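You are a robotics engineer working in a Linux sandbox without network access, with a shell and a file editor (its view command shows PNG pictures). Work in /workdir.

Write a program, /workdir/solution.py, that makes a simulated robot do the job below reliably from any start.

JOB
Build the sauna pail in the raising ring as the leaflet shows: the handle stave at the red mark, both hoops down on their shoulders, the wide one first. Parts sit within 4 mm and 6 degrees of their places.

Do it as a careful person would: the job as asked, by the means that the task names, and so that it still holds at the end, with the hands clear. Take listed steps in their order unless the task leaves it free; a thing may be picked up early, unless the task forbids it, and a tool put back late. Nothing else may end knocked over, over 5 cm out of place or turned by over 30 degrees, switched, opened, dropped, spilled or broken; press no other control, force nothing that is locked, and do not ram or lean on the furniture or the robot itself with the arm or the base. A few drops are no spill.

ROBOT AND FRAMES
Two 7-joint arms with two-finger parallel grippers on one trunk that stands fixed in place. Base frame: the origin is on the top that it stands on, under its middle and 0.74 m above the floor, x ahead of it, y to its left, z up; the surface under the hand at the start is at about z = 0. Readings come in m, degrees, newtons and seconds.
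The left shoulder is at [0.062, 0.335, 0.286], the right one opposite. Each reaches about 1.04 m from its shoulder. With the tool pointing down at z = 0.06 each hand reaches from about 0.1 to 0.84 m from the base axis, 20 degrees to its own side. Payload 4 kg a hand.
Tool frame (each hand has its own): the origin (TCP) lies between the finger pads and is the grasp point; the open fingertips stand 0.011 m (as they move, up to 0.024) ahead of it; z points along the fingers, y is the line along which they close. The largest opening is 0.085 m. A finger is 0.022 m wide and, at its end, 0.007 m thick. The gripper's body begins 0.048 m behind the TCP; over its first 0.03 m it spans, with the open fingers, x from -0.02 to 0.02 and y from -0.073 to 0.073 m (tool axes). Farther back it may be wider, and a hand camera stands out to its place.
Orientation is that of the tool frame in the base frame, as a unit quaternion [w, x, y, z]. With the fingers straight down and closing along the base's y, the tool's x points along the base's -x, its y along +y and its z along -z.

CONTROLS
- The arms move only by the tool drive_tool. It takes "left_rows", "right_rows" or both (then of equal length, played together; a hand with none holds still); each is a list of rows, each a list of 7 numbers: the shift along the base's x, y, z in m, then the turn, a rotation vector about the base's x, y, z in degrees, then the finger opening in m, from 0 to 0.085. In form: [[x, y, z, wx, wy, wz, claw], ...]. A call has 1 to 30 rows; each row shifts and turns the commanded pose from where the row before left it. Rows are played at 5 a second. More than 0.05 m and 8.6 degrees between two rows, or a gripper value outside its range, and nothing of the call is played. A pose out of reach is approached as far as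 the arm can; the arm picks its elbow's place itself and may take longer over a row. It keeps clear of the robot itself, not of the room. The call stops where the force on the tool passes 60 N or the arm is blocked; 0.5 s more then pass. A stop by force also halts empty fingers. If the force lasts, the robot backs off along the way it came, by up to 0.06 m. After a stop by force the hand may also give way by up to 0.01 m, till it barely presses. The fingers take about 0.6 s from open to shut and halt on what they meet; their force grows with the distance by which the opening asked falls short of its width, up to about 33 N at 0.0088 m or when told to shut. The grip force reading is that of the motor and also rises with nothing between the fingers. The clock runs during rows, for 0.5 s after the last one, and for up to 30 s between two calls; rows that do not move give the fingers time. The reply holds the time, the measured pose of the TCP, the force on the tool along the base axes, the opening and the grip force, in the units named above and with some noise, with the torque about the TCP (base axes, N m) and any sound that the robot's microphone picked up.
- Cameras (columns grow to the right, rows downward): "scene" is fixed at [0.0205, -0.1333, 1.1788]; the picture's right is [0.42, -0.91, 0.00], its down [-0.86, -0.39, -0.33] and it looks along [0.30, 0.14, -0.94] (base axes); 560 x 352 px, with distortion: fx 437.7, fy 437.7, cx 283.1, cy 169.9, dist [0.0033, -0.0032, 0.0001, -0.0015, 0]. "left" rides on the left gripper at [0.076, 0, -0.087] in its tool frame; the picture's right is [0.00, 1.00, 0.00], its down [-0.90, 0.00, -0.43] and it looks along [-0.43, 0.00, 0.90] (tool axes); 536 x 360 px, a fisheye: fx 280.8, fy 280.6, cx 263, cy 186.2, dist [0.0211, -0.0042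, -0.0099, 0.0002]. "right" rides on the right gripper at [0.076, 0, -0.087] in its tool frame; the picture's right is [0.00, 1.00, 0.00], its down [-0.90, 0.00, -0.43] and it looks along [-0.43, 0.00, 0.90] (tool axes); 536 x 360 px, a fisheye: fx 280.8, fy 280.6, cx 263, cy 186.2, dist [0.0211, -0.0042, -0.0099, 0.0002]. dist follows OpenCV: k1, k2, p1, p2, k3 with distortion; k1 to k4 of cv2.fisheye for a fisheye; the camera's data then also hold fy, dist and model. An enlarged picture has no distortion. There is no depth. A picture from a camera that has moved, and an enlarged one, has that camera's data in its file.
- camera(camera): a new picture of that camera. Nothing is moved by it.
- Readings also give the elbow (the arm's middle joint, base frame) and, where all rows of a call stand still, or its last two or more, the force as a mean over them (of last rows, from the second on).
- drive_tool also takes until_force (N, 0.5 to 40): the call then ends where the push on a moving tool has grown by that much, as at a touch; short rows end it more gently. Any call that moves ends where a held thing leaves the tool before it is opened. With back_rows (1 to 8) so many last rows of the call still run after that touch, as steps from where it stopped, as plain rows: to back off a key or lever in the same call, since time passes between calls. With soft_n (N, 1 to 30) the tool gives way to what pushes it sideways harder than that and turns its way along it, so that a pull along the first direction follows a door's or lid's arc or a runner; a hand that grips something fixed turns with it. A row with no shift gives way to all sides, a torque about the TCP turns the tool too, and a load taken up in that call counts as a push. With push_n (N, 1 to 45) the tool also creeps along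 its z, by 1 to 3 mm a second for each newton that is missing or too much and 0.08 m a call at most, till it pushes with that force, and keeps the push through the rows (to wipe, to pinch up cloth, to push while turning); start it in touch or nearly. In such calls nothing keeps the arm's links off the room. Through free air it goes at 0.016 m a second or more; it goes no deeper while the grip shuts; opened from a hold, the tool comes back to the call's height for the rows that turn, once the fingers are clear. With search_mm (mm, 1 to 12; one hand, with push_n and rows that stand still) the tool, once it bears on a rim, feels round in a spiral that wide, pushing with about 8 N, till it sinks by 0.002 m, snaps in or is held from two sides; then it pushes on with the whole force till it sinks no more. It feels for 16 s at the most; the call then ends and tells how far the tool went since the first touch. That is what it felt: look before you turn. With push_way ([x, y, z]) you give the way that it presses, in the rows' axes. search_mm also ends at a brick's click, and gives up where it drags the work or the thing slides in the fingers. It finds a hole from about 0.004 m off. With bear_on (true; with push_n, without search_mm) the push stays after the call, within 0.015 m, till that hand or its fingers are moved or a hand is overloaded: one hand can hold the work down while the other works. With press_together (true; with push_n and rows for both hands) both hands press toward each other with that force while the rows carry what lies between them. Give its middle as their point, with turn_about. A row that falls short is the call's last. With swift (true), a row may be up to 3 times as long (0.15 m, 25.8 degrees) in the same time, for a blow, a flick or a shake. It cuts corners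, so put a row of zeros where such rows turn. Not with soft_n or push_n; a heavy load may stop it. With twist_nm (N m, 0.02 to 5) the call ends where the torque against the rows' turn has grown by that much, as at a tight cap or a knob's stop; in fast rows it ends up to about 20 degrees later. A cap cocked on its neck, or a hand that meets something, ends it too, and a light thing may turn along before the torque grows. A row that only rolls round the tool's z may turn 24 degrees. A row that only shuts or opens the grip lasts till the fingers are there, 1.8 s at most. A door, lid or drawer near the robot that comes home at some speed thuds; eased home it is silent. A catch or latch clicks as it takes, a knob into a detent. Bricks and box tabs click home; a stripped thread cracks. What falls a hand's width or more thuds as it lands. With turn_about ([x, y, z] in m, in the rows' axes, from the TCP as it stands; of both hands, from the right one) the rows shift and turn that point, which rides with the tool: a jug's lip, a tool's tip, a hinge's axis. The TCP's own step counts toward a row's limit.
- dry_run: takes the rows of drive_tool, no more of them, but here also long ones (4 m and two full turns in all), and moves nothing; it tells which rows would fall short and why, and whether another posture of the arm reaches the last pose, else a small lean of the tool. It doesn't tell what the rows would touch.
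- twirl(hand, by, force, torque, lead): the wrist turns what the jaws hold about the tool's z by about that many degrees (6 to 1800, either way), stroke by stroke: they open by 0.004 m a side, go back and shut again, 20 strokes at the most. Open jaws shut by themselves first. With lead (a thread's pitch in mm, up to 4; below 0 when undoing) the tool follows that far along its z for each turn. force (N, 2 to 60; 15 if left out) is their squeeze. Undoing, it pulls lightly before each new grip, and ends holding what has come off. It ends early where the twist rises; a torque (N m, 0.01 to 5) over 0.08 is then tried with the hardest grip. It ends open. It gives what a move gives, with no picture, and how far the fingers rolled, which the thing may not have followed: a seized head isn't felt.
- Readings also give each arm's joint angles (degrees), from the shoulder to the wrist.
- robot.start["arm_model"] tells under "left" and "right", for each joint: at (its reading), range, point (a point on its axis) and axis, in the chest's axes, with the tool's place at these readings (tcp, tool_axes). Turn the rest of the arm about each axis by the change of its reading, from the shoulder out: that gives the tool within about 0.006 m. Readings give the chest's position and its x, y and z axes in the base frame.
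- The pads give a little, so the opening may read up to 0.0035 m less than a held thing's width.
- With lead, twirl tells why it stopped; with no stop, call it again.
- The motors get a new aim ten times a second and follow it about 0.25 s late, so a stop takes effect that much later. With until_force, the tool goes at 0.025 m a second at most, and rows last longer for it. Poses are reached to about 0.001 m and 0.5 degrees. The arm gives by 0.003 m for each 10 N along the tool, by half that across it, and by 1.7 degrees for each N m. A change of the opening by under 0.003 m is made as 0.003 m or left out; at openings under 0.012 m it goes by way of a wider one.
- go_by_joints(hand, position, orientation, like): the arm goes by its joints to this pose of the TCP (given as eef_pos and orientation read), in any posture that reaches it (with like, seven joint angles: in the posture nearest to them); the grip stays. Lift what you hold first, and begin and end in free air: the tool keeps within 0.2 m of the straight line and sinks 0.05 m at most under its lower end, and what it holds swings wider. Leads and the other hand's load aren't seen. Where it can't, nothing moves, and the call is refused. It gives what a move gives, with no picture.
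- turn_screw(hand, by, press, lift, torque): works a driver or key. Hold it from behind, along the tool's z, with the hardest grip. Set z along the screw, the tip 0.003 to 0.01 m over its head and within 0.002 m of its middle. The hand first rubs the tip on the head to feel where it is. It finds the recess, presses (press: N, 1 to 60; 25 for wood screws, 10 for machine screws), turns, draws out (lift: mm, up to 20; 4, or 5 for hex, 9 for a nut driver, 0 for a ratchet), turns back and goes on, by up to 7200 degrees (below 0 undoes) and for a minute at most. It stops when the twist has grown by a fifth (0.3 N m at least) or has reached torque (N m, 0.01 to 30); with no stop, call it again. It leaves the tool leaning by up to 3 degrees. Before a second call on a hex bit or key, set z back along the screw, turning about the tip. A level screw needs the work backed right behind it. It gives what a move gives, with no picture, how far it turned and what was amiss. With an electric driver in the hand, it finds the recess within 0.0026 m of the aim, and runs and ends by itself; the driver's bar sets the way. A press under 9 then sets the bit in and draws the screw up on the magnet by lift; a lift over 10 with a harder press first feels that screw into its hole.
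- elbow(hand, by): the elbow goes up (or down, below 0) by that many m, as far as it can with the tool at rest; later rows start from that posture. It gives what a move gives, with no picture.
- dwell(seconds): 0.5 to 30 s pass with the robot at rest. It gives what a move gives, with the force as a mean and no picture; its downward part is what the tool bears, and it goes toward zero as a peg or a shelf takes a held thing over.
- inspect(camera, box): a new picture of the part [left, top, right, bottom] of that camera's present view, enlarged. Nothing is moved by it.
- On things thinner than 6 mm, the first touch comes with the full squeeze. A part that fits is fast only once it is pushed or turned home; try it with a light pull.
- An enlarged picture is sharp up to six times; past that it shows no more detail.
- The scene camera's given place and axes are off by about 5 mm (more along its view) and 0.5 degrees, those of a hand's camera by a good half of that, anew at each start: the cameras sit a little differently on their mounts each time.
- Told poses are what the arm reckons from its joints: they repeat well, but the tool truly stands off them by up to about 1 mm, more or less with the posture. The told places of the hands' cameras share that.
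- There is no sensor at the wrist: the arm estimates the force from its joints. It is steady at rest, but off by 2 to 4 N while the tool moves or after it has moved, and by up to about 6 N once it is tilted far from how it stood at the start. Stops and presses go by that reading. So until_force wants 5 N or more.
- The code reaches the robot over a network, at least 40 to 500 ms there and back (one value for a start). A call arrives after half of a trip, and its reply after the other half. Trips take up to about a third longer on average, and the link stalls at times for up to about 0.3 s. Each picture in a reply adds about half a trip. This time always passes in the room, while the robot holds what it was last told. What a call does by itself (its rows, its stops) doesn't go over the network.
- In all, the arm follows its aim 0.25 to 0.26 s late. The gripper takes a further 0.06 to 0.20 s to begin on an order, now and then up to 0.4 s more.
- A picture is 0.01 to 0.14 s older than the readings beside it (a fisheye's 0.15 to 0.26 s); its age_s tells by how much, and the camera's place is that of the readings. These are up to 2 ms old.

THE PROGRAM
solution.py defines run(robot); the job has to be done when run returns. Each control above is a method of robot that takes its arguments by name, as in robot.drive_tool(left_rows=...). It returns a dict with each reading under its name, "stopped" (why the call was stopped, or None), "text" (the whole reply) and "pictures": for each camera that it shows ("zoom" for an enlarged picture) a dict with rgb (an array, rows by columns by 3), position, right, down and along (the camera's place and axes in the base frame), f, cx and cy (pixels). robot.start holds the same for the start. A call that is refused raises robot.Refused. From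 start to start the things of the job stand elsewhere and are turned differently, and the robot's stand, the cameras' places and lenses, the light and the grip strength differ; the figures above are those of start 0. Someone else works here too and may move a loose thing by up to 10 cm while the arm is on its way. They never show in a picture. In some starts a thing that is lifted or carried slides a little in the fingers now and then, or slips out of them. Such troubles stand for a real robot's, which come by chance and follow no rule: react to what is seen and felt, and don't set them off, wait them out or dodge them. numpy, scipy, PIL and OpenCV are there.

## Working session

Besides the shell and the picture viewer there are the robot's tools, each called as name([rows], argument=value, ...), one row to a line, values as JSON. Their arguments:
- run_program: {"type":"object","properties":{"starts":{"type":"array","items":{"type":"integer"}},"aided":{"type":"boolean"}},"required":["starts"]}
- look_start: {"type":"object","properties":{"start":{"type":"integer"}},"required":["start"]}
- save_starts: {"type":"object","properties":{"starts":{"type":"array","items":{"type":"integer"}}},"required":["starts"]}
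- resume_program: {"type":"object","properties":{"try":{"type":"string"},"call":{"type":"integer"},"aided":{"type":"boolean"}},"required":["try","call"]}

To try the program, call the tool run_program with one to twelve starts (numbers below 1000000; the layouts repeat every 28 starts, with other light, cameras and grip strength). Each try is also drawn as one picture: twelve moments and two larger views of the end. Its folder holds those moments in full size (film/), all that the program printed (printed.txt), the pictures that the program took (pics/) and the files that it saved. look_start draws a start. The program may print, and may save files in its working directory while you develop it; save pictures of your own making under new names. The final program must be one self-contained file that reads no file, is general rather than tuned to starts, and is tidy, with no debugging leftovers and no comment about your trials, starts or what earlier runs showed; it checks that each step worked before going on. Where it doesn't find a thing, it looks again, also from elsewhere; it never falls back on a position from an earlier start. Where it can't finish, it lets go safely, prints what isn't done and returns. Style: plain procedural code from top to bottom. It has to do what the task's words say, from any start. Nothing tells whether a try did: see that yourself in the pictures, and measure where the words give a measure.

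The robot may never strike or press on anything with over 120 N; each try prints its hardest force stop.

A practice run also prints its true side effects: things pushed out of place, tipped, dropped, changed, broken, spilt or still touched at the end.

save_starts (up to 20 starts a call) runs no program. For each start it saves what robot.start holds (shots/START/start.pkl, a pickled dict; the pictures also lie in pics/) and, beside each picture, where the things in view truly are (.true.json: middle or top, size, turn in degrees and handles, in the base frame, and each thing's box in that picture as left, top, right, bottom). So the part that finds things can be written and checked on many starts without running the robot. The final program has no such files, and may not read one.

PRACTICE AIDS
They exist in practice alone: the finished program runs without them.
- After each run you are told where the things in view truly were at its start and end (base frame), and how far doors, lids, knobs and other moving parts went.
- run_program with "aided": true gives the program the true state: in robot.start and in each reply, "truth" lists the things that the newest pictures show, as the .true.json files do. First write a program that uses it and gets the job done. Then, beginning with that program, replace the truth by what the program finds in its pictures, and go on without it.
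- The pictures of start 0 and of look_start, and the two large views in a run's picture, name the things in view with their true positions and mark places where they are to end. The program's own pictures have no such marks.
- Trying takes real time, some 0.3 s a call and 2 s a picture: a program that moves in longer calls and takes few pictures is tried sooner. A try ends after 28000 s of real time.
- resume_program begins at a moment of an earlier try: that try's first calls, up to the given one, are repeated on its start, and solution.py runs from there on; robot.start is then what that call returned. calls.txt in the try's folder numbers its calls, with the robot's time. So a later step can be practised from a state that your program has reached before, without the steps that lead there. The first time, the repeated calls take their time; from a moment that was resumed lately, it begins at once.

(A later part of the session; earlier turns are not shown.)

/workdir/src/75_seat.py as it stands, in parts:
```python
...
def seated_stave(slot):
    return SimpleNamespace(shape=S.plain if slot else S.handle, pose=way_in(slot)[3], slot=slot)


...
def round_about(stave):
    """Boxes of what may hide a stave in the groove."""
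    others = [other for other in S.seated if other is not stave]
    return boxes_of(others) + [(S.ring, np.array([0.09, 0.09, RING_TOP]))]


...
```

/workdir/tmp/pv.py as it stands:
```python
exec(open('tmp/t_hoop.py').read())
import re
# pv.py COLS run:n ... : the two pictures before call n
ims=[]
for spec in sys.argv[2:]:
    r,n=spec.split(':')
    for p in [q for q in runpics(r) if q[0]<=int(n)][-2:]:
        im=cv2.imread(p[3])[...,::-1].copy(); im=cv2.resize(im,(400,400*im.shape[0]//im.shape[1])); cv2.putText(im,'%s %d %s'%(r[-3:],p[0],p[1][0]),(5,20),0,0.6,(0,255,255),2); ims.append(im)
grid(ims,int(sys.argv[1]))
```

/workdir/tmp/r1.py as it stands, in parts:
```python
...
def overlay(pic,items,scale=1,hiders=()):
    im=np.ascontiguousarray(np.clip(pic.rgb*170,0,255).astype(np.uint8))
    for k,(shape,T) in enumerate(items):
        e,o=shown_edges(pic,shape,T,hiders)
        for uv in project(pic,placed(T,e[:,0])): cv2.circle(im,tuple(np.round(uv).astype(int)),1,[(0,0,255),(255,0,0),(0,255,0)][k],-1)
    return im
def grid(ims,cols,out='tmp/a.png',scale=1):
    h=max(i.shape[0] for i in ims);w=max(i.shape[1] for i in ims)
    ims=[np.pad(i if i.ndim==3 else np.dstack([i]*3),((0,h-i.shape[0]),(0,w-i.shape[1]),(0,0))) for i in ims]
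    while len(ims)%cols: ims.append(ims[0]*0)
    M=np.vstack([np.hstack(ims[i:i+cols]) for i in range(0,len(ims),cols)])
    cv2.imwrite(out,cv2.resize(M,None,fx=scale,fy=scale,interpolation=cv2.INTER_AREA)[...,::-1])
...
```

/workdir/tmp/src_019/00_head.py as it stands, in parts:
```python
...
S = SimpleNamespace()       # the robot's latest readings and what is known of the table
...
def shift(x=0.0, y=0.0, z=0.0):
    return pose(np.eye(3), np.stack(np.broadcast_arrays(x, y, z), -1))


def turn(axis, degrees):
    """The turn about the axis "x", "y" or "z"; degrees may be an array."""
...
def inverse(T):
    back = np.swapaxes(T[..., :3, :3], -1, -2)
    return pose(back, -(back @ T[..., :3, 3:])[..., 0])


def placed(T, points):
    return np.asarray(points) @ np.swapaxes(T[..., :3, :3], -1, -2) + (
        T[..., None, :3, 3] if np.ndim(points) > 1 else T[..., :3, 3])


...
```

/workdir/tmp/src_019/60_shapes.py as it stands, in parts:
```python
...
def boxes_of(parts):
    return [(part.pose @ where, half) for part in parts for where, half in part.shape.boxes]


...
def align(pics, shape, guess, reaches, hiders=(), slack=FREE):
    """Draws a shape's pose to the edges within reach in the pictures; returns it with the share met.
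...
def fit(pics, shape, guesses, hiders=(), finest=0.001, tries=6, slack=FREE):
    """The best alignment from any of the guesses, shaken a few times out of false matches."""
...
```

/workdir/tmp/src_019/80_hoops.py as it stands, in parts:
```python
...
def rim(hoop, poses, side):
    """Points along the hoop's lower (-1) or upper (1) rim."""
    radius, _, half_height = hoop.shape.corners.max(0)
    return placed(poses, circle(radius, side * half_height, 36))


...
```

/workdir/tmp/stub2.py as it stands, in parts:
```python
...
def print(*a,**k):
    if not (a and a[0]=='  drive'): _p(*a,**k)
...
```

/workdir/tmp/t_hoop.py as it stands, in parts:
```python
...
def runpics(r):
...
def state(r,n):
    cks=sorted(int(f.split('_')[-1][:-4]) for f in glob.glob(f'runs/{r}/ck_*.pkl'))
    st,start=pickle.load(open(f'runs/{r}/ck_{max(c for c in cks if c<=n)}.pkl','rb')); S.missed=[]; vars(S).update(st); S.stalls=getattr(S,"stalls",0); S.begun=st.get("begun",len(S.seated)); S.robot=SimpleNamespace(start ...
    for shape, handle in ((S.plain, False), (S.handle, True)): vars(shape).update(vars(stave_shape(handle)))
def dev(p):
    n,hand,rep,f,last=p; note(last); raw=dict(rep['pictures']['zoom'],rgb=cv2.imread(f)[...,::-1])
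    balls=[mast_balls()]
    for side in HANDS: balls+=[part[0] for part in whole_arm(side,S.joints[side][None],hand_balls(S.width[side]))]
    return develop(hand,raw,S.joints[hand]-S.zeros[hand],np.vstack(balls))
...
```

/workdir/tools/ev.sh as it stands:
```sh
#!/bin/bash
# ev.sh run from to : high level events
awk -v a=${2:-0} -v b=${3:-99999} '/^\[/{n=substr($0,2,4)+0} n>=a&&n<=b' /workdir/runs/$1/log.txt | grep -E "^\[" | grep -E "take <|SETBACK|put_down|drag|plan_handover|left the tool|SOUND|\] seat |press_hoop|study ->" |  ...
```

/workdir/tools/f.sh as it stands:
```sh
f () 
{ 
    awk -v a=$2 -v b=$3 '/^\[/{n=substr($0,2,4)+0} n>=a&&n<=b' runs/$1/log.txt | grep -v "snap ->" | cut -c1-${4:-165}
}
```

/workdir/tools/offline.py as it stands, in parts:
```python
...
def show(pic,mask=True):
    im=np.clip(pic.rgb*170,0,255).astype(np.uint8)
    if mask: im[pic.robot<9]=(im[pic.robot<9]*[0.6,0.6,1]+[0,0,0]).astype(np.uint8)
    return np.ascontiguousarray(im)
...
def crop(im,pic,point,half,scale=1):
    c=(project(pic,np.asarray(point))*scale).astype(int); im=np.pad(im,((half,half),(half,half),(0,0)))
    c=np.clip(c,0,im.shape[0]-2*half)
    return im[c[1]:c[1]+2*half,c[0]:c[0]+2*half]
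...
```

run_program(starts=[51,53,70,71,72,73,74,75,76,77,78,81])

```text
start 51: the program ran to its end; ended at 1697 s after 551 calls; force stops 0; side effects: none; picture: runs/019_start51/film.png
truly, at the start (base frame, m): handle stave middle [0.471, 0.415, 0.005], turned 175.0 degrees; pail stave middle [0.223, 0.369, 0.019], turned 93.0 degrees; pail stave middle [0.226, 0.289, 0.007], turned -122.0 degrees; pail stave middle [0.267, 0.26, 0.013], turned 3.0 degrees; pail stave middle [0.261, 0.13, 0.007], turned -154.0 degrees; pail stave middle [0.491, -0.035, 0.006], turned 133.0 degrees; pail stave middle [0.431, -0.189, 0.007], turned -36.0 degrees; pail stave middle [0.447, -0.32, 0.006], turned 144.0 degrees; pail stave middle [0.425, -0.372, 0.007], turned 99.0 degrees; pail stave middle [0.335, -0.393, 0.066], turned -90.0 degrees; pail stave middle [0.404, -0.436, 0.011], turned 8.0 degrees; wide hoop middle [0.48, 0.24, 0.011], turned -90.0 degrees; narrow hoop middle [0.547, -0.429, 0.007], turned -126.0 degrees; leaflet middle [0.639, -0.073, 0.133], turned -91.0 degrees
truly, at the end (base frame, m): handle stave middle [0.386, -0.06, 0.106], turned -1.0 degrees; pail stave middle [0.255, -0.04, 0.07], turned 162.0 degrees; pail stave middle [0.31, -0.125, 0.07], turned -98.0 degrees; pail stave middle [0.275, -0.11, 0.07], turned -131.0 degrees; pail stave middle [0.277, -0.009, 0.07], turned 130.0 degrees; pail stave middle [0.311, 0.006, 0.07], turned 98.0 degrees; pail stave middle [0.348, 0.001, 0.07], turned 66.0 degrees; pail stave middle [0.255, -0.078, 0.07], turned -164.0 degrees; pail stave middle [0.377, -0.096, 0.07], turned -33.0 degrees; pail stave middle [0.377, -0.024, 0.07], turned 32.0 degrees; pail stave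 middle [0.348, -0.121, 0.07], turned -65.0 degrees; wide hoop middle [0.32, -0.061, 0.053], turned -79.0 degrees; narrow hoop middle [0.32, -0.06, 0.103], turned -9.0 degrees
The pail is built.
seated 11 hoops 2 setbacks 0 clock 1696.4 calls 551

start 53: the program ran to its end; ended at 1735 s after 551 calls; force stops 0; side effects: none; picture: runs/019_start53/film.png
truly, at the start (base frame, m): handle stave middle [0.445, 0.382, 0.016], turned -13.0 degrees; pail stave middle [0.448, 0.174, 0.007], turned -163.0 degrees; pail stave middle [0.335, 0.25, 0.066], turned 90.0 degrees; pail stave middle [0.185, 0.277, 0.006], turned -121.0 degrees; pail stave middle [0.463, 0.099, 0.006], turned 165.0 degrees; pail stave middle [0.223, 0.118, 0.007], turned -60.0 degrees; pail stave middle [0.18, -0.173, 0.007], turned -148.0 degrees; pail stave middle [0.225, -0.301, 0.006], turned 1.0 degrees; pail stave middle [0.272, -0.379, 0.007], turned 49.0 degrees; pail stave middle [0.335, -0.393, 0.066], turned -90.0 degrees; pail stave middle [0.261, -0.518, 0.007], turned -76.0 degrees; wide hoop middle [0.546, 0.274, 0.011], turned -80.0 degrees; narrow hoop middle [0.509, -0.396, 0.007], turned -88.0 degrees; leaflet middle [0.649, -0.06, 0.133], turned -90.0 degrees
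truly, at the end (base frame, m): handle stave middle [0.386, -0.06, 0.106], turned 0.0 degrees; pail stave middle [0.276, -0.111, 0.07], turned -131.0 degrees; pail stave middle [0.377, -0.024, 0.07], turned 33.0 degrees; pail stave middle [0.31, -0.126, 0.07], turned -98.0 degrees; pail stave middle [0.255, -0.079, 0.07], turned -164.0 degrees; pail stave middle [0.276, -0.009, 0.07], turned 131.0 degrees; pail stave middle [0.311, 0.006, 0.07], turned 98.0 degrees; pail stave middle [0.255, -0.042, 0.07], turned 164.0 degrees; pail stave middle [0.377, -0.096, 0.07], turned -33.0 degrees; pail stave middle [0.348, 0.001, 0.07], turned 66.0 degrees; pail stave middle [0.348, -0.121, 0.07], turned -65.0 degrees; wide hoop middle [0.32, -0.059, 0.053], turned -44.0 degrees; narrow hoop middle [0.321, -0.06, 0.103], turned 27.0 degrees
The pail is built.
seated 11 hoops 2 setbacks 0 clock 1734.4 calls 551

start 70: the program ran to its end; ended at 1550 s after 528 calls; force stops 0; side effects: none; picture: runs/019_start70/film.png
truly, at the start (base frame, m): handle stave middle [0.296, 0.476, 0.007], turned -91.0 degrees; pail stave middle [0.247, 0.219, 0.019], turned 165.0 degrees; pail stave middle [0.335, 0.25, 0.066], turned 90.0 degrees; pail stave middle [0.121, 0.045, 0.006], turned 41.0 degrees; pail stave middle [0.237, 0.129, 0.006], turned 161.0 degrees; pail stave middle [0.376, 0.074, 0.007], turned -37.0 degrees; pail stave middle [0.366, -0.191, 0.007], turned -108.0 degrees; pail stave middle [0.239, -0.221, 0.006], turned -103.0 degrees; pail stave middle [0.266, -0.317, 0.006], turned -109.0 degrees; pail stave middle [0.335, -0.393, 0.066], turned -90.0 degrees; pail stave middle [0.392, -0.494, 0.007], turned 151.0 degrees; wide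 hoop middle [0.493, 0.257, 0.011], turned -75.0 degrees; narrow hoop middle [0.588, -0.416, 0.007], turned -20.0 degrees; leaflet middle [0.649, -0.06, 0.133], turned -90.0 degrees
truly, at the end (base frame, m): handle stave middle [0.386, -0.06, 0.106], turned 0.0 degrees; pail stave middle [0.255, -0.078, 0.07], turned -163.0 degrees; pail stave middle [0.276, -0.009, 0.07], turned 130.0 degrees; pail stave middle [0.311, -0.126, 0.07], turned -98.0 degrees; pail stave middle [0.348, -0.121, 0.07], turned -66.0 degrees; pail stave middle [0.348, 0.002, 0.07], turned 65.0 degrees; pail stave middle [0.376, -0.023, 0.07], turned 33.0 degrees; pail stave middle [0.256, -0.04, 0.07], turned 163.0 degrees; pail stave middle [0.276, -0.11, 0.07], turned -131.0 degrees; pail stave middle [0.311, 0.007, 0.07], turned 98.0 degrees; pail stave middle [0.376, -0.096, 0.07], turned -33.0 degrees; wide hoop middle [0.32, -0.059, 0.053], turned -53.0 degrees; narrow hoop middle [0.32, -0.06, 0.103], turned 57.0 degrees
The pail is built.
seated 11 hoops 2 setbacks 0 clock 1549.6 calls 528

start 71: the program ran to its end; ended at 1913 s after 616 calls; force stops 0; side effects: none; picture: runs/019_start71/film.png
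truly, at the start (base frame, m): handle stave middle [0.302, 0.387, 0.005], turned 3.0 degrees; pail stave middle [0.335, 0.296, 0.066], turned 90.0 degrees; pail stave middle [0.244, 0.27, 0.006], turned -135.0 degrees; pail stave middle [0.335, 0.204, 0.066], turned 90.0 degrees; pail stave middle [0.211, 0.105, 0.007], turned 77.0 degrees; pail stave middle [0.459, 0.03, 0.007], turned -99.0 degrees; pail stave middle [0.194, -0.189, 0.007], turned 116.0 degrees; pail stave middle [0.335, -0.301, 0.066], turned -90.0 degrees; pail stave middle [0.216, -0.319, 0.007], turned 40.0 degrees; pail stave middle [0.335, -0.393, 0.066], turned -90.0 degrees; pail stave middle [0.24, -0.422, 0.007], turned 166.0 degrees; wide hoop middle [0.496, 0.282, 0.011], turned 3.0 degrees; narrow hoop middle [0.502, -0.396, 0.007], turned -104.0 degrees; leaflet middle [0.632, -0.05, 0.133], turned -90.0 degrees; door log middle [0.304, -0.925, 0.012], turned -90.0 degrees; door log middle [0.359, -0.925, 0.012], turned -90.0 degrees
truly, at the end (base frame, m): handle stave middle [0.386, -0.059, 0.106], turned 0.0 degrees; pail stave middle [0.255, -0.04, 0.07], turned 163.0 degrees; pail stave middle [0.275, -0.11, 0.07], turned -131.0 degrees; pail stave middle [0.276, -0.009, 0.07], turned 130.0 degrees; pail stave middle [0.376, -0.096, 0.07], turned -33.0 degrees; pail stave middle [0.376, -0.023, 0.07], turned 32.0 degrees; pail stave middle [0.255, -0.078, 0.07], turned -164.0 degrees; pail stave middle [0.348, 0.001, 0.07], turned 65.0 degrees; pail stave middle [0.31, -0.126, 0.07], turned -98.0 degrees; pail stave middle [0.311, 0.006, 0.07], turned 98.0 degrees; pail stave middle [0.347, -0.121, 0.07], turned -66.0 degrees; wide hoop middle [0.32, -0.059, 0.053],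 turned -14.0 degrees; narrow hoop middle [0.319, -0.059, 0.103], turned -73.0 degrees
Setback: the right hand did not lift its part
Setback: the left hand did not lift its part
Setback: the right hand did not lift its part
The pail is built.
seated 11 hoops 2 setbacks 0 clock 1913.1 calls 616

start 72: the program ran to its end; ended at 1520 s after 509 calls; force stops 0; side effects: none; picture: runs/019_start72/film.png
truly, at the start (base frame, m): handle stave middle [0.502, 0.375, 0.005], turned -151.0 degrees; pail stave middle [0.247, 0.397, 0.007], turned -148.0 degrees; pail stave middle [0.335, 0.25, 0.066], turned 90.0 degrees; pail stave middle [0.191, 0.129, 0.007], turned 94.0 degrees; pail stave middle [0.335, 0.158, 0.066], turned 90.0 degrees; pail stave middle [0.413, 0.126, 0.007], turned -121.0 degrees; pail stave middle [0.42, -0.191, 0.007], turned 119.0 degrees; pail stave middle [0.459, -0.233, 0.007], turned -152.0 degrees; pail stave middle [0.335, -0.347, 0.066], turned -90.0 degrees; pail stave middle [0.335, -0.393, 0.066], turned -90.0 degrees; pail stave middle [0.365, -0.539, 0.007], turned 106.0 degrees; wide hoop middle [0.48, 0.24, 0.011], turned -90.0 degrees; narrow hoop middle [0.504, -0.4, 0.007], turned -78.0 degrees; leaflet middle [0.649, -0.06, 0.133], turned -90.0 degrees
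truly, at the end (base frame, m): handle stave middle [0.386, -0.06, 0.106], turned 0.0 degrees; pail stave middle [0.311, -0.126, 0.07], turned -98.0 degrees; pail stave middle [0.31, 0.006, 0.07], turned 98.0 degrees; pail stave middle [0.276, -0.111, 0.07], turned -131.0 degrees; pail stave middle [0.256, -0.04, 0.07], turned 163.0 degrees; pail stave middle [0.255, -0.078, 0.07], turned -164.0 degrees; pail stave middle [0.377, -0.024, 0.07], turned 33.0 degrees; pail stave middle [0.377, -0.096, 0.07], turned -33.0 degrees; pail stave middle [0.348, 0.001, 0.07], turned 66.0 degrees; pail stave middle [0.276, -0.009, 0.07], turned 130.0 degrees; pail stave middle [0.348, -0.12, 0.07], turned -66.0 degrees; wide hoop middle [0.321, -0.06, 0.053], turned -63.0 degrees; narrow hoop middle [0.32, -0.061, 0.103], turned 25.0 degrees
The pail is built.
seated 11 hoops 2 setbacks 0 clock 1520.2 calls 509

start 73: the program ran to its end; ended at 1839 s after 632 calls; force stops 0; side effects: none; picture: runs/019_start73/film.png
truly, at the start (base frame, m): handle stave middle [0.21, 0.536, 0.005], turned 159.0 degrees; pail stave middle [0.235, 0.446, 0.066], turned 90.0 degrees; pail stave middle [0.159, 0.39, 0.007], turned -72.0 degrees; pail stave middle [0.235, 0.354, 0.066], turned 90.0 degrees; pail stave middle [0.235, 0.308, 0.066], turned 90.0 degrees; pail stave middle [0.165, 0.272, 0.007], turned -149.0 degrees; pail stave middle [0.154, -0.034, 0.007], turned -139.0 degrees; pail stave middle [0.235, -0.151, 0.066], turned -90.0 degrees; pail stave middle [0.235, -0.197, 0.066], turned -90.0 degrees; pail stave middle [0.084, -0.179, 0.007], turned -157.0 degrees; pail stave middle [0.214, -0.38, 0.007], turned 138.0 degrees; wide hoop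 middle [0.425, 0.404, 0.011], turned -7.0 degrees; narrow hoop middle [0.414, -0.217, 0.007], turned -99.0 degrees; leaflet middle [0.525, 0.093, 0.133], turned -90.0 degrees
truly, at the end (base frame, m): handle stave middle [0.286, 0.09, 0.106], turned 1.0 degrees; pail stave middle [0.21, 0.156, 0.07], turned 98.0 degrees; pail stave middle [0.248, 0.029, 0.07], turned -65.0 degrees; pail stave middle [0.156, 0.109, 0.07], turned 164.0 degrees; pail stave middle [0.176, 0.14, 0.07], turned 131.0 degrees; pail stave middle [0.176, 0.039, 0.07], turned -131.0 degrees; pail stave middle [0.277, 0.126, 0.07], turned 33.0 degrees; pail stave middle [0.156, 0.071, 0.07], turned -164.0 degrees; pail stave middle [0.248, 0.151, 0.07], turned 65.0 degrees; pail stave middle [0.21, 0.024, 0.07], turned -98.0 degrees; pail stave middle [0.276, 0.054, 0.07], turned -33.0 degrees; wide hoop middle [0.221, 0.09, 0.053], turned 159.0 degrees; narrow hoop middle [0.22, 0.089, 0.103], turned -124.0 degrees
Setback: the right arm was stopped: stopped (right hand): the held thing left the tool; the commanded pose is now the measured one
Setback: the right hand did not lift its part
The pail is built.
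seated 11 hoops 2 setbacks 0 clock 1839.0 calls 632

start 74: the program ran to its end; ended at 2085 s after 645 calls; force stops 0; side effects: none; picture: runs/019_start74/film.png
truly, at the start (base frame, m): handle stave middle [0.397, 0.413, 0.005], turned 145.0 degrees; pail stave middle [0.246, 0.277, 0.006], turned -134.0 degrees; pail stave middle [0.335, 0.25, 0.066], turned 90.0 degrees; pail stave middle [0.267, 0.198, 0.007], turned 37.0 degrees; pail stave middle [0.475, 0.071, 0.007], turned -134.0 degrees; pail stave middle [0.239, 0.078, 0.007], turned 8.0 degrees; pail stave middle [0.443, -0.23, 0.007], turned 169.0 degrees; pail stave middle [0.404, -0.366, 0.021], turned 8.0 degrees; pail stave middle [0.336, -0.343, 0.066], turned -90.0 degrees; pail stave middle [0.24, -0.449, 0.007], turned 34.0 degrees; pail stave middle [0.351, -0.544, 0.007], turned 95.0 degrees; wide hoop middle [0.503, 0.218, 0.011], turned -95.0 degrees; narrow hoop middle [0.528, -0.458, 0.007], turned 104.0 degrees; leaflet middle [0.63, -0.099, 0.133], turned -90.0 degrees
truly, at the end (base frame, m): handle stave middle [0.386, -0.059, 0.106], turned 0.0 degrees; pail stave middle [0.256, -0.08, 0.07], turned -164.0 degrees; pail stave middle [0.348, 0.001, 0.07], turned 66.0 degrees; pail stave middle [0.376, -0.096, 0.07], turned -33.0 degrees; pail stave middle [0.311, -0.126, 0.07], turned -98.0 degrees; pail stave middle [0.377, -0.023, 0.07], turned 33.0 degrees; pail stave middle [0.277, -0.111, 0.07], turned -131.0 degrees; pail stave middle [0.276, -0.009, 0.07], turned 131.0 degrees; pail stave middle [0.311, 0.007, 0.07], turned 98.0 degrees; pail stave middle [0.348, -0.121, 0.07], turned -66.0 degrees; pail stave middle [0.255, -0.042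, 0.07], turned 163.0 degrees; wide hoop middle [0.32, -0.061, 0.053], turned -147.0 degrees; narrow hoop middle [0.32, -0.06, 0.103], turned 5.0 degrees
Setback: a stave is not where it was seen
Setback: the hoop does not go over the staves
The pail is built.
seated 11 hoops 2 setbacks 0 clock 2085.3 calls 645

start 75: the program ran to its end; ended at 1739 s after 564 calls; force stops 0; side effects: none; picture: runs/019_start75/film.png
truly, at the start (base frame, m): handle stave middle [0.278, 0.515, 0.005], turned 161.0 degrees; pail stave middle [0.21, 0.471, 0.02], turned 152.0 degrees; pail stave middle [0.335, 0.35, 0.066], turned 90.0 degrees; pail stave middle [0.158, 0.234, 0.007], turned -110.0 degrees; pail stave middle [0.335, 0.258, 0.066], turned 90.0 degrees; pail stave middle [0.261, 0.201, 0.007], turned -84.0 degrees; pail stave middle [0.303, -0.106, 0.007], turned 155.0 degrees; pail stave middle [0.11, -0.175, 0.007], turned -9.0 degrees; pail stave middle [0.335, -0.247, 0.066], turned -90.0 degrees; pail stave middle [0.335, -0.289, 0.065], turned -90.0 degrees; pail stave middle [0.336, -0.385, 0.024], turned -92.0 degrees; wide hoop middle [0.563, 0.372, 0.011], turned -91.0 degrees; narrow hoop middle [0.502, -0.339, 0.007], turned 21.0 degrees; leaflet middle [0.609, 0.037, 0.133], turned -88.0 degrees
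truly, at the end (base frame, m): handle stave middle [0.386, 0.041, 0.106], turned 0.0 degrees; pail stave middle [0.348, -0.021, 0.07], turned -65.0 degrees; pail stave middle [0.255, 0.059, 0.07], turned 164.0 degrees; pail stave middle [0.377, 0.004, 0.07], turned -32.0 degrees; pail stave middle [0.277, 0.091, 0.07], turned 131.0 degrees; pail stave middle [0.255, 0.021, 0.07], turned -163.0 degrees; pail stave middle [0.376, 0.077, 0.07], turned 33.0 degrees; pail stave middle [0.31, -0.026, 0.07], turned -98.0 degrees; pail stave middle [0.311, 0.107, 0.07], turned 98.0 degrees; pail stave middle [0.348, 0.102, 0.07], turned 65.0 degrees; pail stave middle [0.276, -0.011, 0.07], turned -130.0 degrees; wide hoop middle [0.32, 0.04, 0.053], turned -118.0 degrees; narrow hoop middle [0.32, 0.041, 0.103], turned 124.0 degrees
Setback: the right hand met something on its way: stopped in row 5 (right hand): the force on the tool changed by as much as was asked; the commanded pose now lies on the row's line, as far along as the tool got
The pail is built.
seated 11 hoops 2 setbacks 0 clock 1739.1 calls 564

start 76: the program ran to its end; ended at 2118 s after 612 calls; force stops 0; side effects: none; picture: runs/019_start76/film.png
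truly, at the start (base frame, m): handle stave middle [0.452, 0.378, 0.016], turned -29.0 degrees; pail stave middle [0.335, 0.296, 0.066], turned 90.0 degrees; pail stave middle [0.215, 0.201, 0.007], turned 52.0 degrees; pail stave middle [0.335, 0.204, 0.066], turned 90.0 degrees; pail stave middle [0.275, 0.209, 0.006], turned -94.0 degrees; pail stave middle [0.29, 0.067, 0.007], turned 150.0 degrees; pail stave middle [0.332, -0.214, 0.007], turned 133.0 degrees; pail stave middle [0.214, -0.242, 0.007], turned 175.0 degrees; pail stave middle [0.335, -0.347, 0.066], turned -90.0 degrees; pail stave middle [0.213, -0.289, 0.015], turned -32.0 degrees; pail stave middle [0.249, -0.504, 0.007], turned -57.0 degrees; wide hoop middle [0.537, 0.265, 0.011], turned -84.0 degrees; narrow hoop middle [0.542, -0.403, 0.007], turned -115.0 degrees; leaflet middle [0.649, -0.06, 0.133], turned -90.0 degrees
truly, at the end (base frame, m): handle stave middle [0.386, -0.06, 0.106], turned 0.0 degrees; pail stave middle [0.276, -0.009, 0.07], turned 131.0 degrees; pail stave middle [0.276, -0.11, 0.07], turned -131.0 degrees; pail stave middle [0.311, 0.006, 0.07], turned 98.0 degrees; pail stave middle [0.376, -0.096, 0.07], turned -33.0 degrees; pail stave middle [0.377, -0.024, 0.07], turned 33.0 degrees; pail stave middle [0.348, 0.001, 0.07], turned 66.0 degrees; pail stave middle [0.347, -0.121, 0.07], turned -65.0 degrees; pail stave middle [0.256, -0.041, 0.07], turned 163.0 degrees; pail stave middle [0.256, -0.078, 0.07], turned -164.0 degrees; pail stave middle [0.31, -0.126, 0.07], turned -98.0 degrees; wide hoop middle [0.32, -0.06, 0.053], turned -75.0 degrees; narrow hoop middle [0.319, -0.059, 0.103], turned -36.0 degrees
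Setback: a part is no longer where it was measured
Setback: a part is no longer where it was measured
The pail is built.
seated 11 hoops 2 setbacks 0 clock 2118.0 calls 612

start 77: the program ran to its end; ended at 1477 s after 516 calls; force stops 0; side effects: none; picture: runs/019_start77/film.png
truly, at the start (base frame, m): handle stave middle [0.341, 0.609, 0.017], turned -41.0 degrees; pail stave middle [0.285, 0.546, 0.066], turned 90.0 degrees; pail stave middle [0.192, 0.518, 0.007], turned -32.0 degrees; pail stave middle [0.219, 0.377, 0.022], turned -180.0 degrees; pail stave middle [0.285, 0.408, 0.066], turned 90.0 degrees; pail stave middle [0.416, 0.343, 0.007], turned 149.0 degrees; pail stave middle [0.233, 0.059, 0.007], turned -56.0 degrees; pail stave middle [0.237, -0.013, 0.026], turned -8.0 degrees; pail stave middle [0.285, -0.097, 0.066], turned -90.0 degrees; pail stave middle [0.285, -0.143, 0.066], turned -90.0 degrees; pail stave middle [0.285, -0.189, 0.066], turned -90.0 degrees; wide hoop middle [0.42, 0.514, 0.011], turned -91.0 degrees; narrow hoop middle [0.535, -0.141, 0.007], turned -30.0 degrees; leaflet middle [0.599, 0.19, 0.133], turned -90.0 degrees
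truly, at the end (base frame, m): handle stave middle [0.336, 0.191, 0.106], turned 0.0 degrees; pail stave middle [0.298, 0.129, 0.07], turned -66.0 degrees; pail stave middle [0.26, 0.124, 0.07], turned -98.0 degrees; pail stave middle [0.205, 0.171, 0.07], turned -164.0 degrees; pail stave middle [0.205, 0.209, 0.07], turned 163.0 degrees; pail stave middle [0.326, 0.154, 0.07], turned -33.0 degrees; pail stave middle [0.326, 0.227, 0.07], turned 34.0 degrees; pail stave middle [0.225, 0.14, 0.07], turned -131.0 degrees; pail stave middle [0.297, 0.251, 0.07], turned 66.0 degrees; pail stave middle [0.26, 0.256, 0.07], turned 98.0 degrees; pail stave middle [0.226, 0.241, 0.07], turned 131.0 degrees; wide hoop middle [0.27, 0.19, 0.053], turned -121.0 degrees; narrow hoop middle [0.27, 0.189, 0.103], turned 34.0 degrees; gable middle [0.365, -0.675, 0.028], turned -90.0 degrees
The pail is built.
seated 11 hoops 2 setbacks 0 clock 1476.6 calls 516

start 78: the program ran to its end; ended at 3735 s after 835 calls; force stops 0; side effects: none; picture: runs/019_start78/film.png
truly, at the start (base frame, m): handle stave middle [0.271, 0.45, 0.005], turned -132.0 degrees; pail stave middle [0.285, 0.346, 0.066], turned 90.0 degrees; pail stave middle [0.285, 0.297, 0.066], turned 90.0 degrees; pail stave middle [0.325, 0.278, 0.029], turned 3.0 degrees; pail stave middle [0.285, 0.208, 0.066], turned 90.0 degrees; pail stave middle [0.396, 0.137, 0.007], turned 168.0 degrees; pail stave middle [0.098, -0.151, 0.007], turned 41.0 degrees; pail stave middle [0.285, -0.251, 0.066], turned -90.0 degrees; pail stave middle [0.233, -0.199, 0.058], turned 133.0 degrees; pail stave middle [0.262, -0.385, 0.032], turned 171.0 degrees; pail stave middle [0.22, -0.488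, 0.007], turned -128.0 degrees; wide hoop middle [0.486, 0.342, 0.011], turned 107.0 degrees; narrow hoop middle [0.412, -0.302, 0.007], turned 86.0 degrees; leaflet middle [0.594, 0.007, 0.133], turned -89.0 degrees
truly, at the end (base frame, m): handle stave middle [0.336, -0.009, 0.106], turned 0.0 degrees; pail stave middle [0.208, 0.009, 0.07], turned 164.0 degrees; pail stave middle [0.26, 0.058, 0.07], turned 98.0 degrees; pail stave middle [0.261, -0.075, 0.07], turned -98.0 degrees; pail stave middle [0.226, 0.042, 0.07], turned 131.0 degrees; pail stave middle [0.205, -0.029, 0.07], turned -164.0 degrees; pail stave middle [0.327, -0.045, 0.07], turned -33.0 degrees; pail stave middle [0.297, 0.052, 0.07], turned 65.0 degrees; pail stave middle [0.325, 0.027, 0.07], turned 33.0 degrees; pail stave middle [0.226, -0.06, 0.07], turned -131.0 degrees; pail stave middle [0.298, -0.069, 0.07], turned -65.0 degrees; wide hoop middle [0.27, -0.008, 0.053], turned 133.0 degrees; narrow hoop middle [0.412, -0.302, 0.007], turned 86.0 degrees
Setback: the hoop has not stayed on the pail
Setback: the next hoop is neither on the table nor on the pail
Setback: the next hoop is neither on the table nor on the pail
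Setback: the next hoop is neither on the table nor on the pail
Setback: the next hoop is neither on the table nor on the pail
Setback: the next hoop is neither on the table nor on the pail
Setback: the next hoop is neither on the table nor on the pail
Setback: the next hoop is neither on the table nor on the pail
Setback: the next hoop is neither on the table nor on the pail
Setback: the hoop has not stayed on the pail
Setback: the hoop has not stayed on the pail
Setback: the hoop has not stayed on the pail
Setback: the next hoop is neither on the table nor on the pail
Setback: the hoop has not stayed on the pail
Setback: the next hoop is neither on the table nor on the pail
Setback: the next hoop is neither on the table nor on the pail
Not in place: the wide hoop, the narrow hoop
seated 11 hoops 0 setbacks 16 clock 3735.2 calls 835

start 81: the program ran to its end; ended at 2096 s after 661 calls; force stops 0; side effects: none; picture: runs/019_start81/film.png
truly, at the start (base frame, m): handle stave middle [0.445, 0.382, 0.016], turned -13.0 degrees; pail stave middle [0.448, 0.174, 0.007], turned -163.0 degrees; pail stave middle [0.335, 0.25, 0.066], turned 90.0 degrees; pail stave middle [0.184, 0.277, 0.006], turned -121.0 degrees; pail stave middle [0.463, 0.099, 0.006], turned 165.0 degrees; pail stave middle [0.223, 0.118, 0.007], turned -60.0 degrees; pail stave middle [0.18, -0.173, 0.007], turned -148.0 degrees; pail stave middle [0.225, -0.301, 0.006], turned 1.0 degrees; pail stave middle [0.272, -0.379, 0.007], turned 49.0 degrees; pail stave middle [0.335, -0.393, 0.066], turned -90.0 degrees; pail stave middle [0.261, -0.518, 0.007], turned -76.0 degrees; wide hoop middle [0.545, 0.274, 0.011], turned -80.0 degrees; narrow hoop middle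 [0.509, -0.395, 0.007], turned -88.0 degrees; leaflet middle [0.649, -0.06, 0.133], turned -90.0 degrees
truly, at the end (base frame, m): handle stave middle [0.386, -0.059, 0.106], turned 0.0 degrees; pail stave middle [0.31, -0.126, 0.07], turned -98.0 degrees; pail stave middle [0.348, 0.001, 0.07], turned 66.0 degrees; pail stave middle [0.275, -0.111, 0.07], turned -131.0 degrees; pail stave middle [0.255, -0.078, 0.07], turned -164.0 degrees; pail stave middle [0.277, -0.009, 0.07], turned 130.0 degrees; pail stave middle [0.311, 0.007, 0.07], turned 98.0 degrees; pail stave middle [0.256, -0.04, 0.07], turned 163.0 degrees; pail stave middle [0.376, -0.097, 0.07], turned -33.0 degrees; pail stave middle [0.376, -0.023, 0.07], turned 33.0 degrees; pail stave middle [0.347, -0.121, 0.07], turned -66.0 degrees; wide hoop middle [0.32, -0.06, 0.053], turned -156.0 degrees; narrow hoop middle [0.32, -0.06, 0.103], turned 3.0 degrees
Setback: the right arm was stopped: stopped (right hand): the held thing left the tool; the commanded pose is now the measured one
Setback: the right hand did not lift its part
The pail is built.
seated 11 hoops 2 setbacks 0 clock 2095.6 calls 661
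```

```bash
cd /workdir; grep -E "find_on_pail|slip_over|take_hoop|press_hoop|SETBACK" runs/019_start78/log.txt | cut -c1-130 | head -50
```

```text
[ 411 1295.0] take_hoop <part [0.486 0.344 0.012] z1.00>
[ 428 1340.8] slip_over left
[ 443 1382.9] find_on_pail <part [0.486 0.343 0.01 ] z1.00> 0.0420
[ 449 1419.9] find_on_pail -> None [] (0.3s)
[ 464 1482.5] find_on_pail ns 0.0420
[ 470 1547.8] find_on_pail -> None [] (0.3s)
[ 484 1601.7] find_on_pail ns 0.0420
[ 490 1671.9] find_on_pail -> None [] (0.3s)
[ 504 1720.8] find_on_pail ns 0.0420
[ 510 1788.1] find_on_pail -> None [] (0.3s)
[ 524 1839.3] find_on_pail ns 0.0420
[ 530 1906.0] find_on_pail -> None [] (0.3s)
[ 544 1958.0] find_on_pail ns 0.0420
[ 550 2026.7] find_on_pail -> None [] (0.3s)
[ 564 2078.3] find_on_pail ns 0.0420
[ 570 2142.4] find_on_pail -> None [] (0.3s)
[ 584 2194.7] find_on_pail ns 0.0420
[ 590 2256.8] find_on_pail -> None [] (0.3s)
[ 605 2318.2] find_on_pail ns 0.0420
[ 612 2392.4] find_on_pail -> None [] (0.3s)
[ 632 2466.4] find_on_pail ns 0.0420
[ 638 2531.4] find_on_pail -> z 0.0560 tilt 2 [] (0.3s)
[ 638 2531.4] press_hoop <part [ 0.271 -0.01   0.056] z1.00>
[ 644 2553.9] find_on_pail <part [ 0.271 -0.01   0.056] z1.00> 0.0420
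[ 650 2607.8] find_on_pail -> z 0.0575 tilt 2 [] (0.3s)
[ 650 2607.8] press_hoop <part [ 0.271 -0.01   0.057] z1.00>
[ 656 2630.2] find_on_pail <part [ 0.271 -0.01   0.057] z1.00> 0.0420
[ 662 2684.0] find_on_pail -> None [] (0.3s)
[ 677 2735.9] find_on_pail ns 0.0420
[ 683 2800.9] find_on_pail -> z 0.0560 tilt 2 [] (0.3s)
[ 683 2800.9] press_hoop <part [ 0.271 -0.01   0.056] z1.00>
[ 689 2823.4] find_on_pail <part [ 0.271 -0.01   0.056] z1.00> 0.0420
[ 695 2877.4] find_on_pail -> None [] (0.3s)
[ 710 2930.8] find_on_pail ns 0.0420
[ 716 3006.2] find_on_pail -> z 0.0575 tilt 2 [] (0.3s)
[ 716 3006.2] press_hoop <part [ 0.271 -0.01   0.057] z1.00>
[ 722 3028.7] find_on_pail <part [ 0.271 -0.01   0.057] z1.00> 0.0420
[ 728 3082.5] find_on_pail -> z 0.0575 tilt 2 [] (0.3s)
[ 728 3082.5] press_hoop <part [ 0.271 -0.01   0.057] z1.00>
[ 734 3104.7] find_on_pail <part [ 0.271 -0.01   0.057] z1.00> 0.0420
[ 740 3158.5] find_on_pail -> None [] (0.3s)
[ 755 3211.3] find_on_pail ns 0.0420
[ 761 3278.7] find_on_pail -> None [] (0.3s)
[ 775 3331.2] find_on_pail ns 0.0420
[ 781 3394.7] find_on_pail -> z 0.0575 tilt 2 [] (0.3s)
[ 781 3394.7] press_hoop <part [ 0.271 -0.01   0.057] z1.00>
[ 787 3417.0] find_on_pail <part [ 0.271 -0.01   0.057] z1.00> 0.0420
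[ 793 3470.8] find_on_pail -> None [] (0.3s)
[ 808 3524.3] find_on_pail ns 0.0420
[ 814 3596.5] find_on_pail -> None [] (0.3s)
```

```bash
cd /workdir; python3 tmp/pv.py 3 019_start78:449 019_start78:638 018_start50:570; grep -E "find_on_pail" runs/018_start50/log.txt | cut -c1-100; grep calibrate runs/019_start78/log.txt | cut -c1-100
```

```text
[ 576 1815.6] find_on_pail <part [0.486 0.342 0.011] z1.00> 0.0420
[ 582 1855.4] find_on_pail -> z 0.0530 tilt 0 [] (0.3s)
[ 613 1932.3] find_on_pail <part [ 0.412 -0.302  0.006] z1.00> 0.0960
[ 620 1983.2] find_on_pail -> z 0.1015 tilt 0 [] (0.2s)
[  21   73.3]   calibrate [pic,pic,pic,pic]
[  21   73.3]   calibrate -> 0.23 mm [ 0.2706 -0.0092] (0.8s)
[  35  115.4]   calibrate [pic,pic,pic,pic]
[  35  115.4]   calibrate -> 0.30 mm [ 0.2706 -0.0098] (1.5s)
```

View /workdir/tmp/a.png

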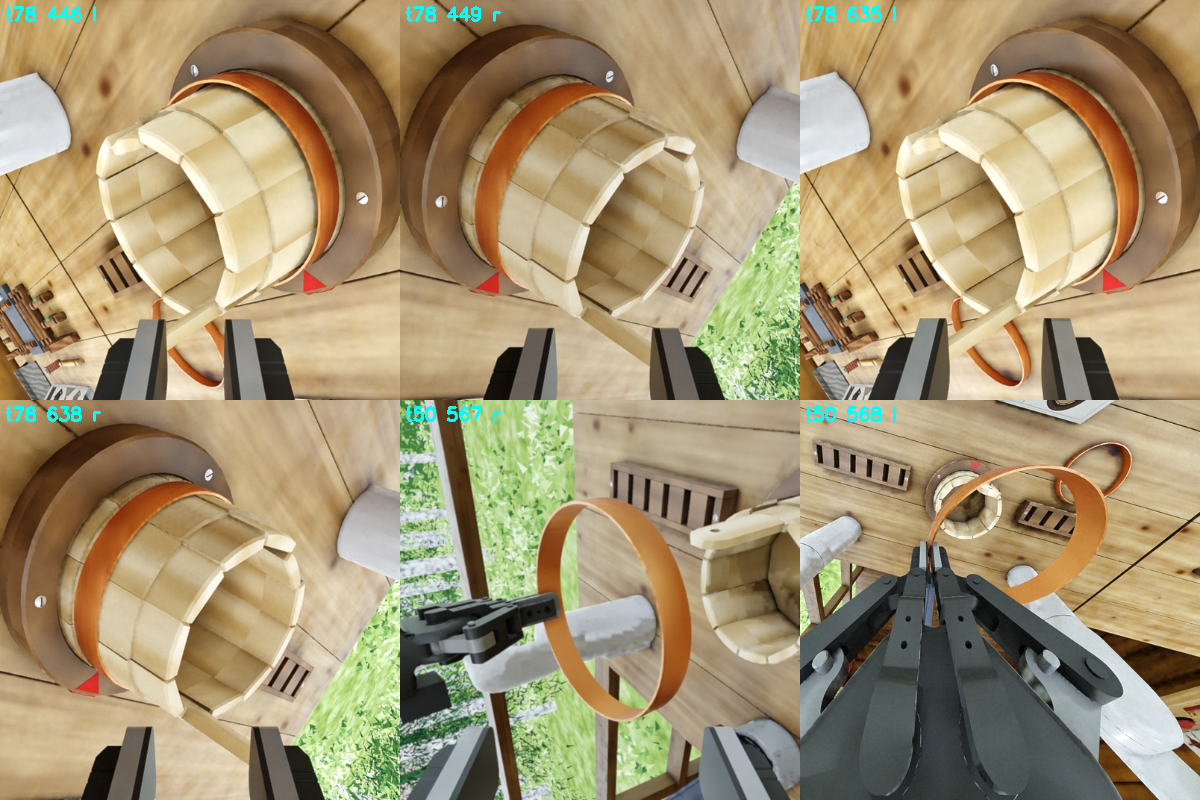

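```bash
cd /workdir; cat > tmp/t_78.py <<'E'
exec(open('tmp/t_hoop.py').read())
r='019_start78'; P=runpics(r); state(r,449)
two=[q for q in P if q[0]<=449][-2:]; pics=[dev(p) for p in two]
hoop=S.hoops[0]; nom=S.ring@shift(z=0.053)
staves=[seated_stave(k) for k in range(11)]
T,s=fit(pics,hoop.shape,[nom,nom@turn('x',4),nom@turn('x',-4)],boxes_of(staves)+[(S.ring,np.array([0.045,0.045,0.125]))],tries=12)
print(s,T[:3,3],T[:3,2],np.degrees(np.arccos(T[2,2])), rim(hoop,T,-1)[:,2].min(), rim(hoop,T,-1)[:,2].max())
for p in pics: print(np.degrees(np.arccos(-p.eye[2,2])))
ims=[overlay(p,[(hoop.shape,nom)],1,[(S.ring@turn('z',a),np.array([0.06,0.02,0.125])) for a in range(0,180,20)]) for p in pics]
print(ims[0].shape); grid(ims,2)
E
OMP_NUM_THREADS=1 python3 tmp/t_78.py; . tools/f.sh; f 019_start78 428 443 150
```

```text
0.7795564955880948 [ 0.2703 -0.0077  0.0523] [-0.0097  0.0601  0.9981] 3.492256060718279 0.0366717516467997 0.046057709578130115
59.63393008277854
59.415560935694614
(536, 536, 3)
[ 428 1340.8]   check_grip left [pic,pic] array
[ 428 1340.8]   check_grip -> 1.1 mm 5.6 deg  (4.9s)
[ 428 1340.8] slip_over left
[ 435 1366.0]   check_grip left [pic,pic] array
[ 435 1366.0]   check_grip -> 0.3 mm 1.0 deg  (0.1s)
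[ 436 1366.0]   drive l [ 0.2 -0.2  0.2] [ 0.1 -0.2 -0. ] claw 0.0 {'until_force': 7} F [0.3, 1.3, -3.2] w 0.0028 
[ 437 1368.5]   drive l [   0.2   -0.2 -104.8] [ 0.1 -0.2 -0. ] claw 0.0 {'until_force': 7} F [-0.3, -1.7, -2.3] w 0.0028 
[ 438 1373.4]   drive l [-12.5  -0.3 -19.7] [-0.1  0.2 -0. ] claw 0.0 {'until_force': 7} F [-1.1, 0.5, -1.9] w 0.0028 
[ 439 1375.2]   drive l [ -0.9  -0.2 -19.9] [-0.  -0.1 -0. ] claw 0.0 {'until_force': 7} F [-1.4, -1.8, -1.5] w 0.0028 
[ 440 1376.7]   drive l [-1.   3.4 -3.3] [-0.  -0.1 -0. ] claw 0.0 {'until_force': 7} F [0.9, -0.3, -2.2] w 0.0028 
[ 441 1377.8]   drive l [ 0.1  1.8 -9.3] [-2.9 -0.7  0.3] claw 0.0 {'until_force': 7} F [0.9, -1.0, -1.2] w 0.0028 
[ 442 1379.1]   drive l [0. 0. 0.] [0. 0. 0.] claw 0.016  F [1.0, -1.0, 0.0] w 0.016 
[ 443 1380.4]   drive l [ 0.1 -1.7 40. ] [0. 0. 0.] claw 0.016 {'until_force': 20} F [0.1, -1.4, -1.5] w 0.016 
[ 443 1382.9] find_on_pail <part [0.486 0.343 0.01 ] z1.00> 0.0420
```

View /workdir/tmp/a.png

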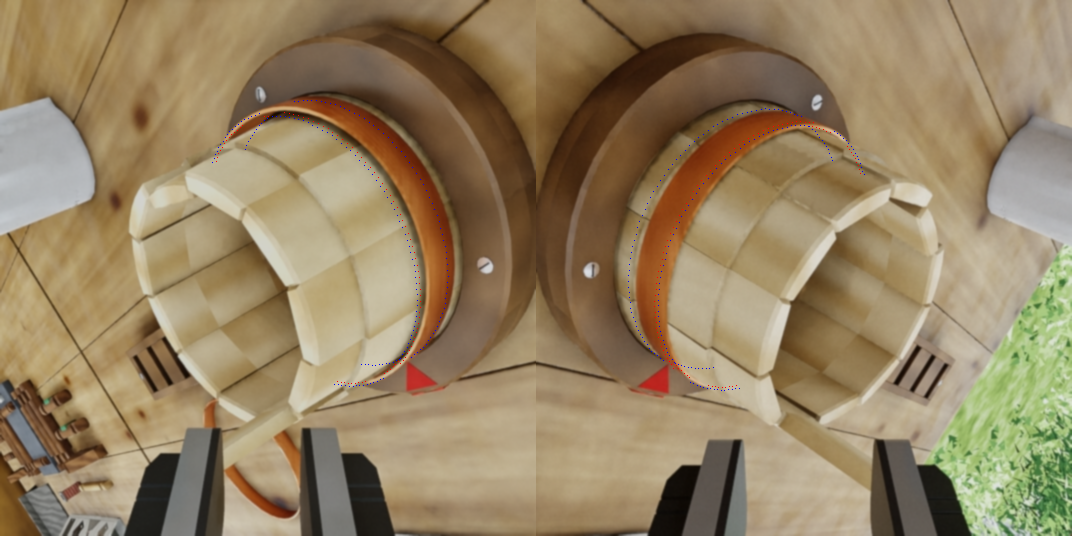

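```bash
cd /workdir; tools/ev.sh 019_start78 0 430 100 | grep "seat " | tr '\n' ' '; grep -E "stands -> False|check_pail|find_askew" runs/019_start78/log.txt | cut -c1-80 | head -30 | tr '\n' ' '; cat > tmp/t_78b.py <<'E'
exec(open('tmp/t_hoop.py').read())
r=sys.argv[1]; P=runpics(r); ims=[]
for n in map(int,sys.argv[2:]):
    state(r,n); two=[q for q in P if q[0]<=n][-2:]; pics=[dev(p) for p in two]
    S.seated=[seated_stave(k) for k in range(11)]
    out=[]
    for s in S.seated:
        T,sh=align(pics,s.shape.crown,s.pose,(0.004,0.003,0.002,0.0015,0.001),round_about(s),(0.003,0.003,0.001,0.1,0.1,0.1))
        top=placed(inverse(s.pose),placed(T,[0,0,0.0575]))-[0,0,0.0575]
        out.append('%d:%s %.2f'%(s.slot,(top[:2]*1000).round(1),sh))
    print(n,*out)
    ims+=[cv2.resize(crop(show(p,False),p,placed(S.ring,[0,0,0.1]),190),(400,400)) for p in pics]
grid(ims,4 if len(ims)>3 else 2)
E
OMP_NUM_THREADS=1 python3 tmp/t_78b.py 019_start78 411 464
```

```text
[ 60 230.8] seat right [ 88 309.4] seat left [ 115 381.4] seat right [ 142 459.4] seat left [ 167 535.1] seat left [ 192 600.8] seat left [ 230 707.3] seat right [ 270 839.8] seat left [ 307 965.1] seat right [ 347 1094.8] seat left [ 383 1209.9] seat right [  21   73.3] check_pail [ 401 1264.9] check_pail 411 0:[0.7 0.6] 0.62 1:[0.9 0.5] 0.48 2:[1.5 0.1] 0.49 3:[1.2 0.2] 0.50 4:[1.3 0.1] 0.61 5:[ 1.6 -0.3] 0.44 6:[1.  0.2] 0.45 7:[1.9 0. ] 0.59 8:[1.7 0.2] 0.58 9:[ 1.8 -0. ] 0.51 10:[ 1.  -0.1] 0.55
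464 0:[-0.6  1.7] 0.33 1:[-1.4  3.2] 0.27 2:[2.9 1.6] 0.19 3:[4.8 1.5] 0.24 4:[ 3.1 -0.8] 0.27 5:[-2.8 -1. ] 0.39 6:[ 3.3 -0.7] 0.39 7:[ 1.3 -2.4] 0.26 8:[-3.8  0.2] 0.32 9:[-3.1  2. ] 0.27 10:[0.4 2.1] 0.29
```

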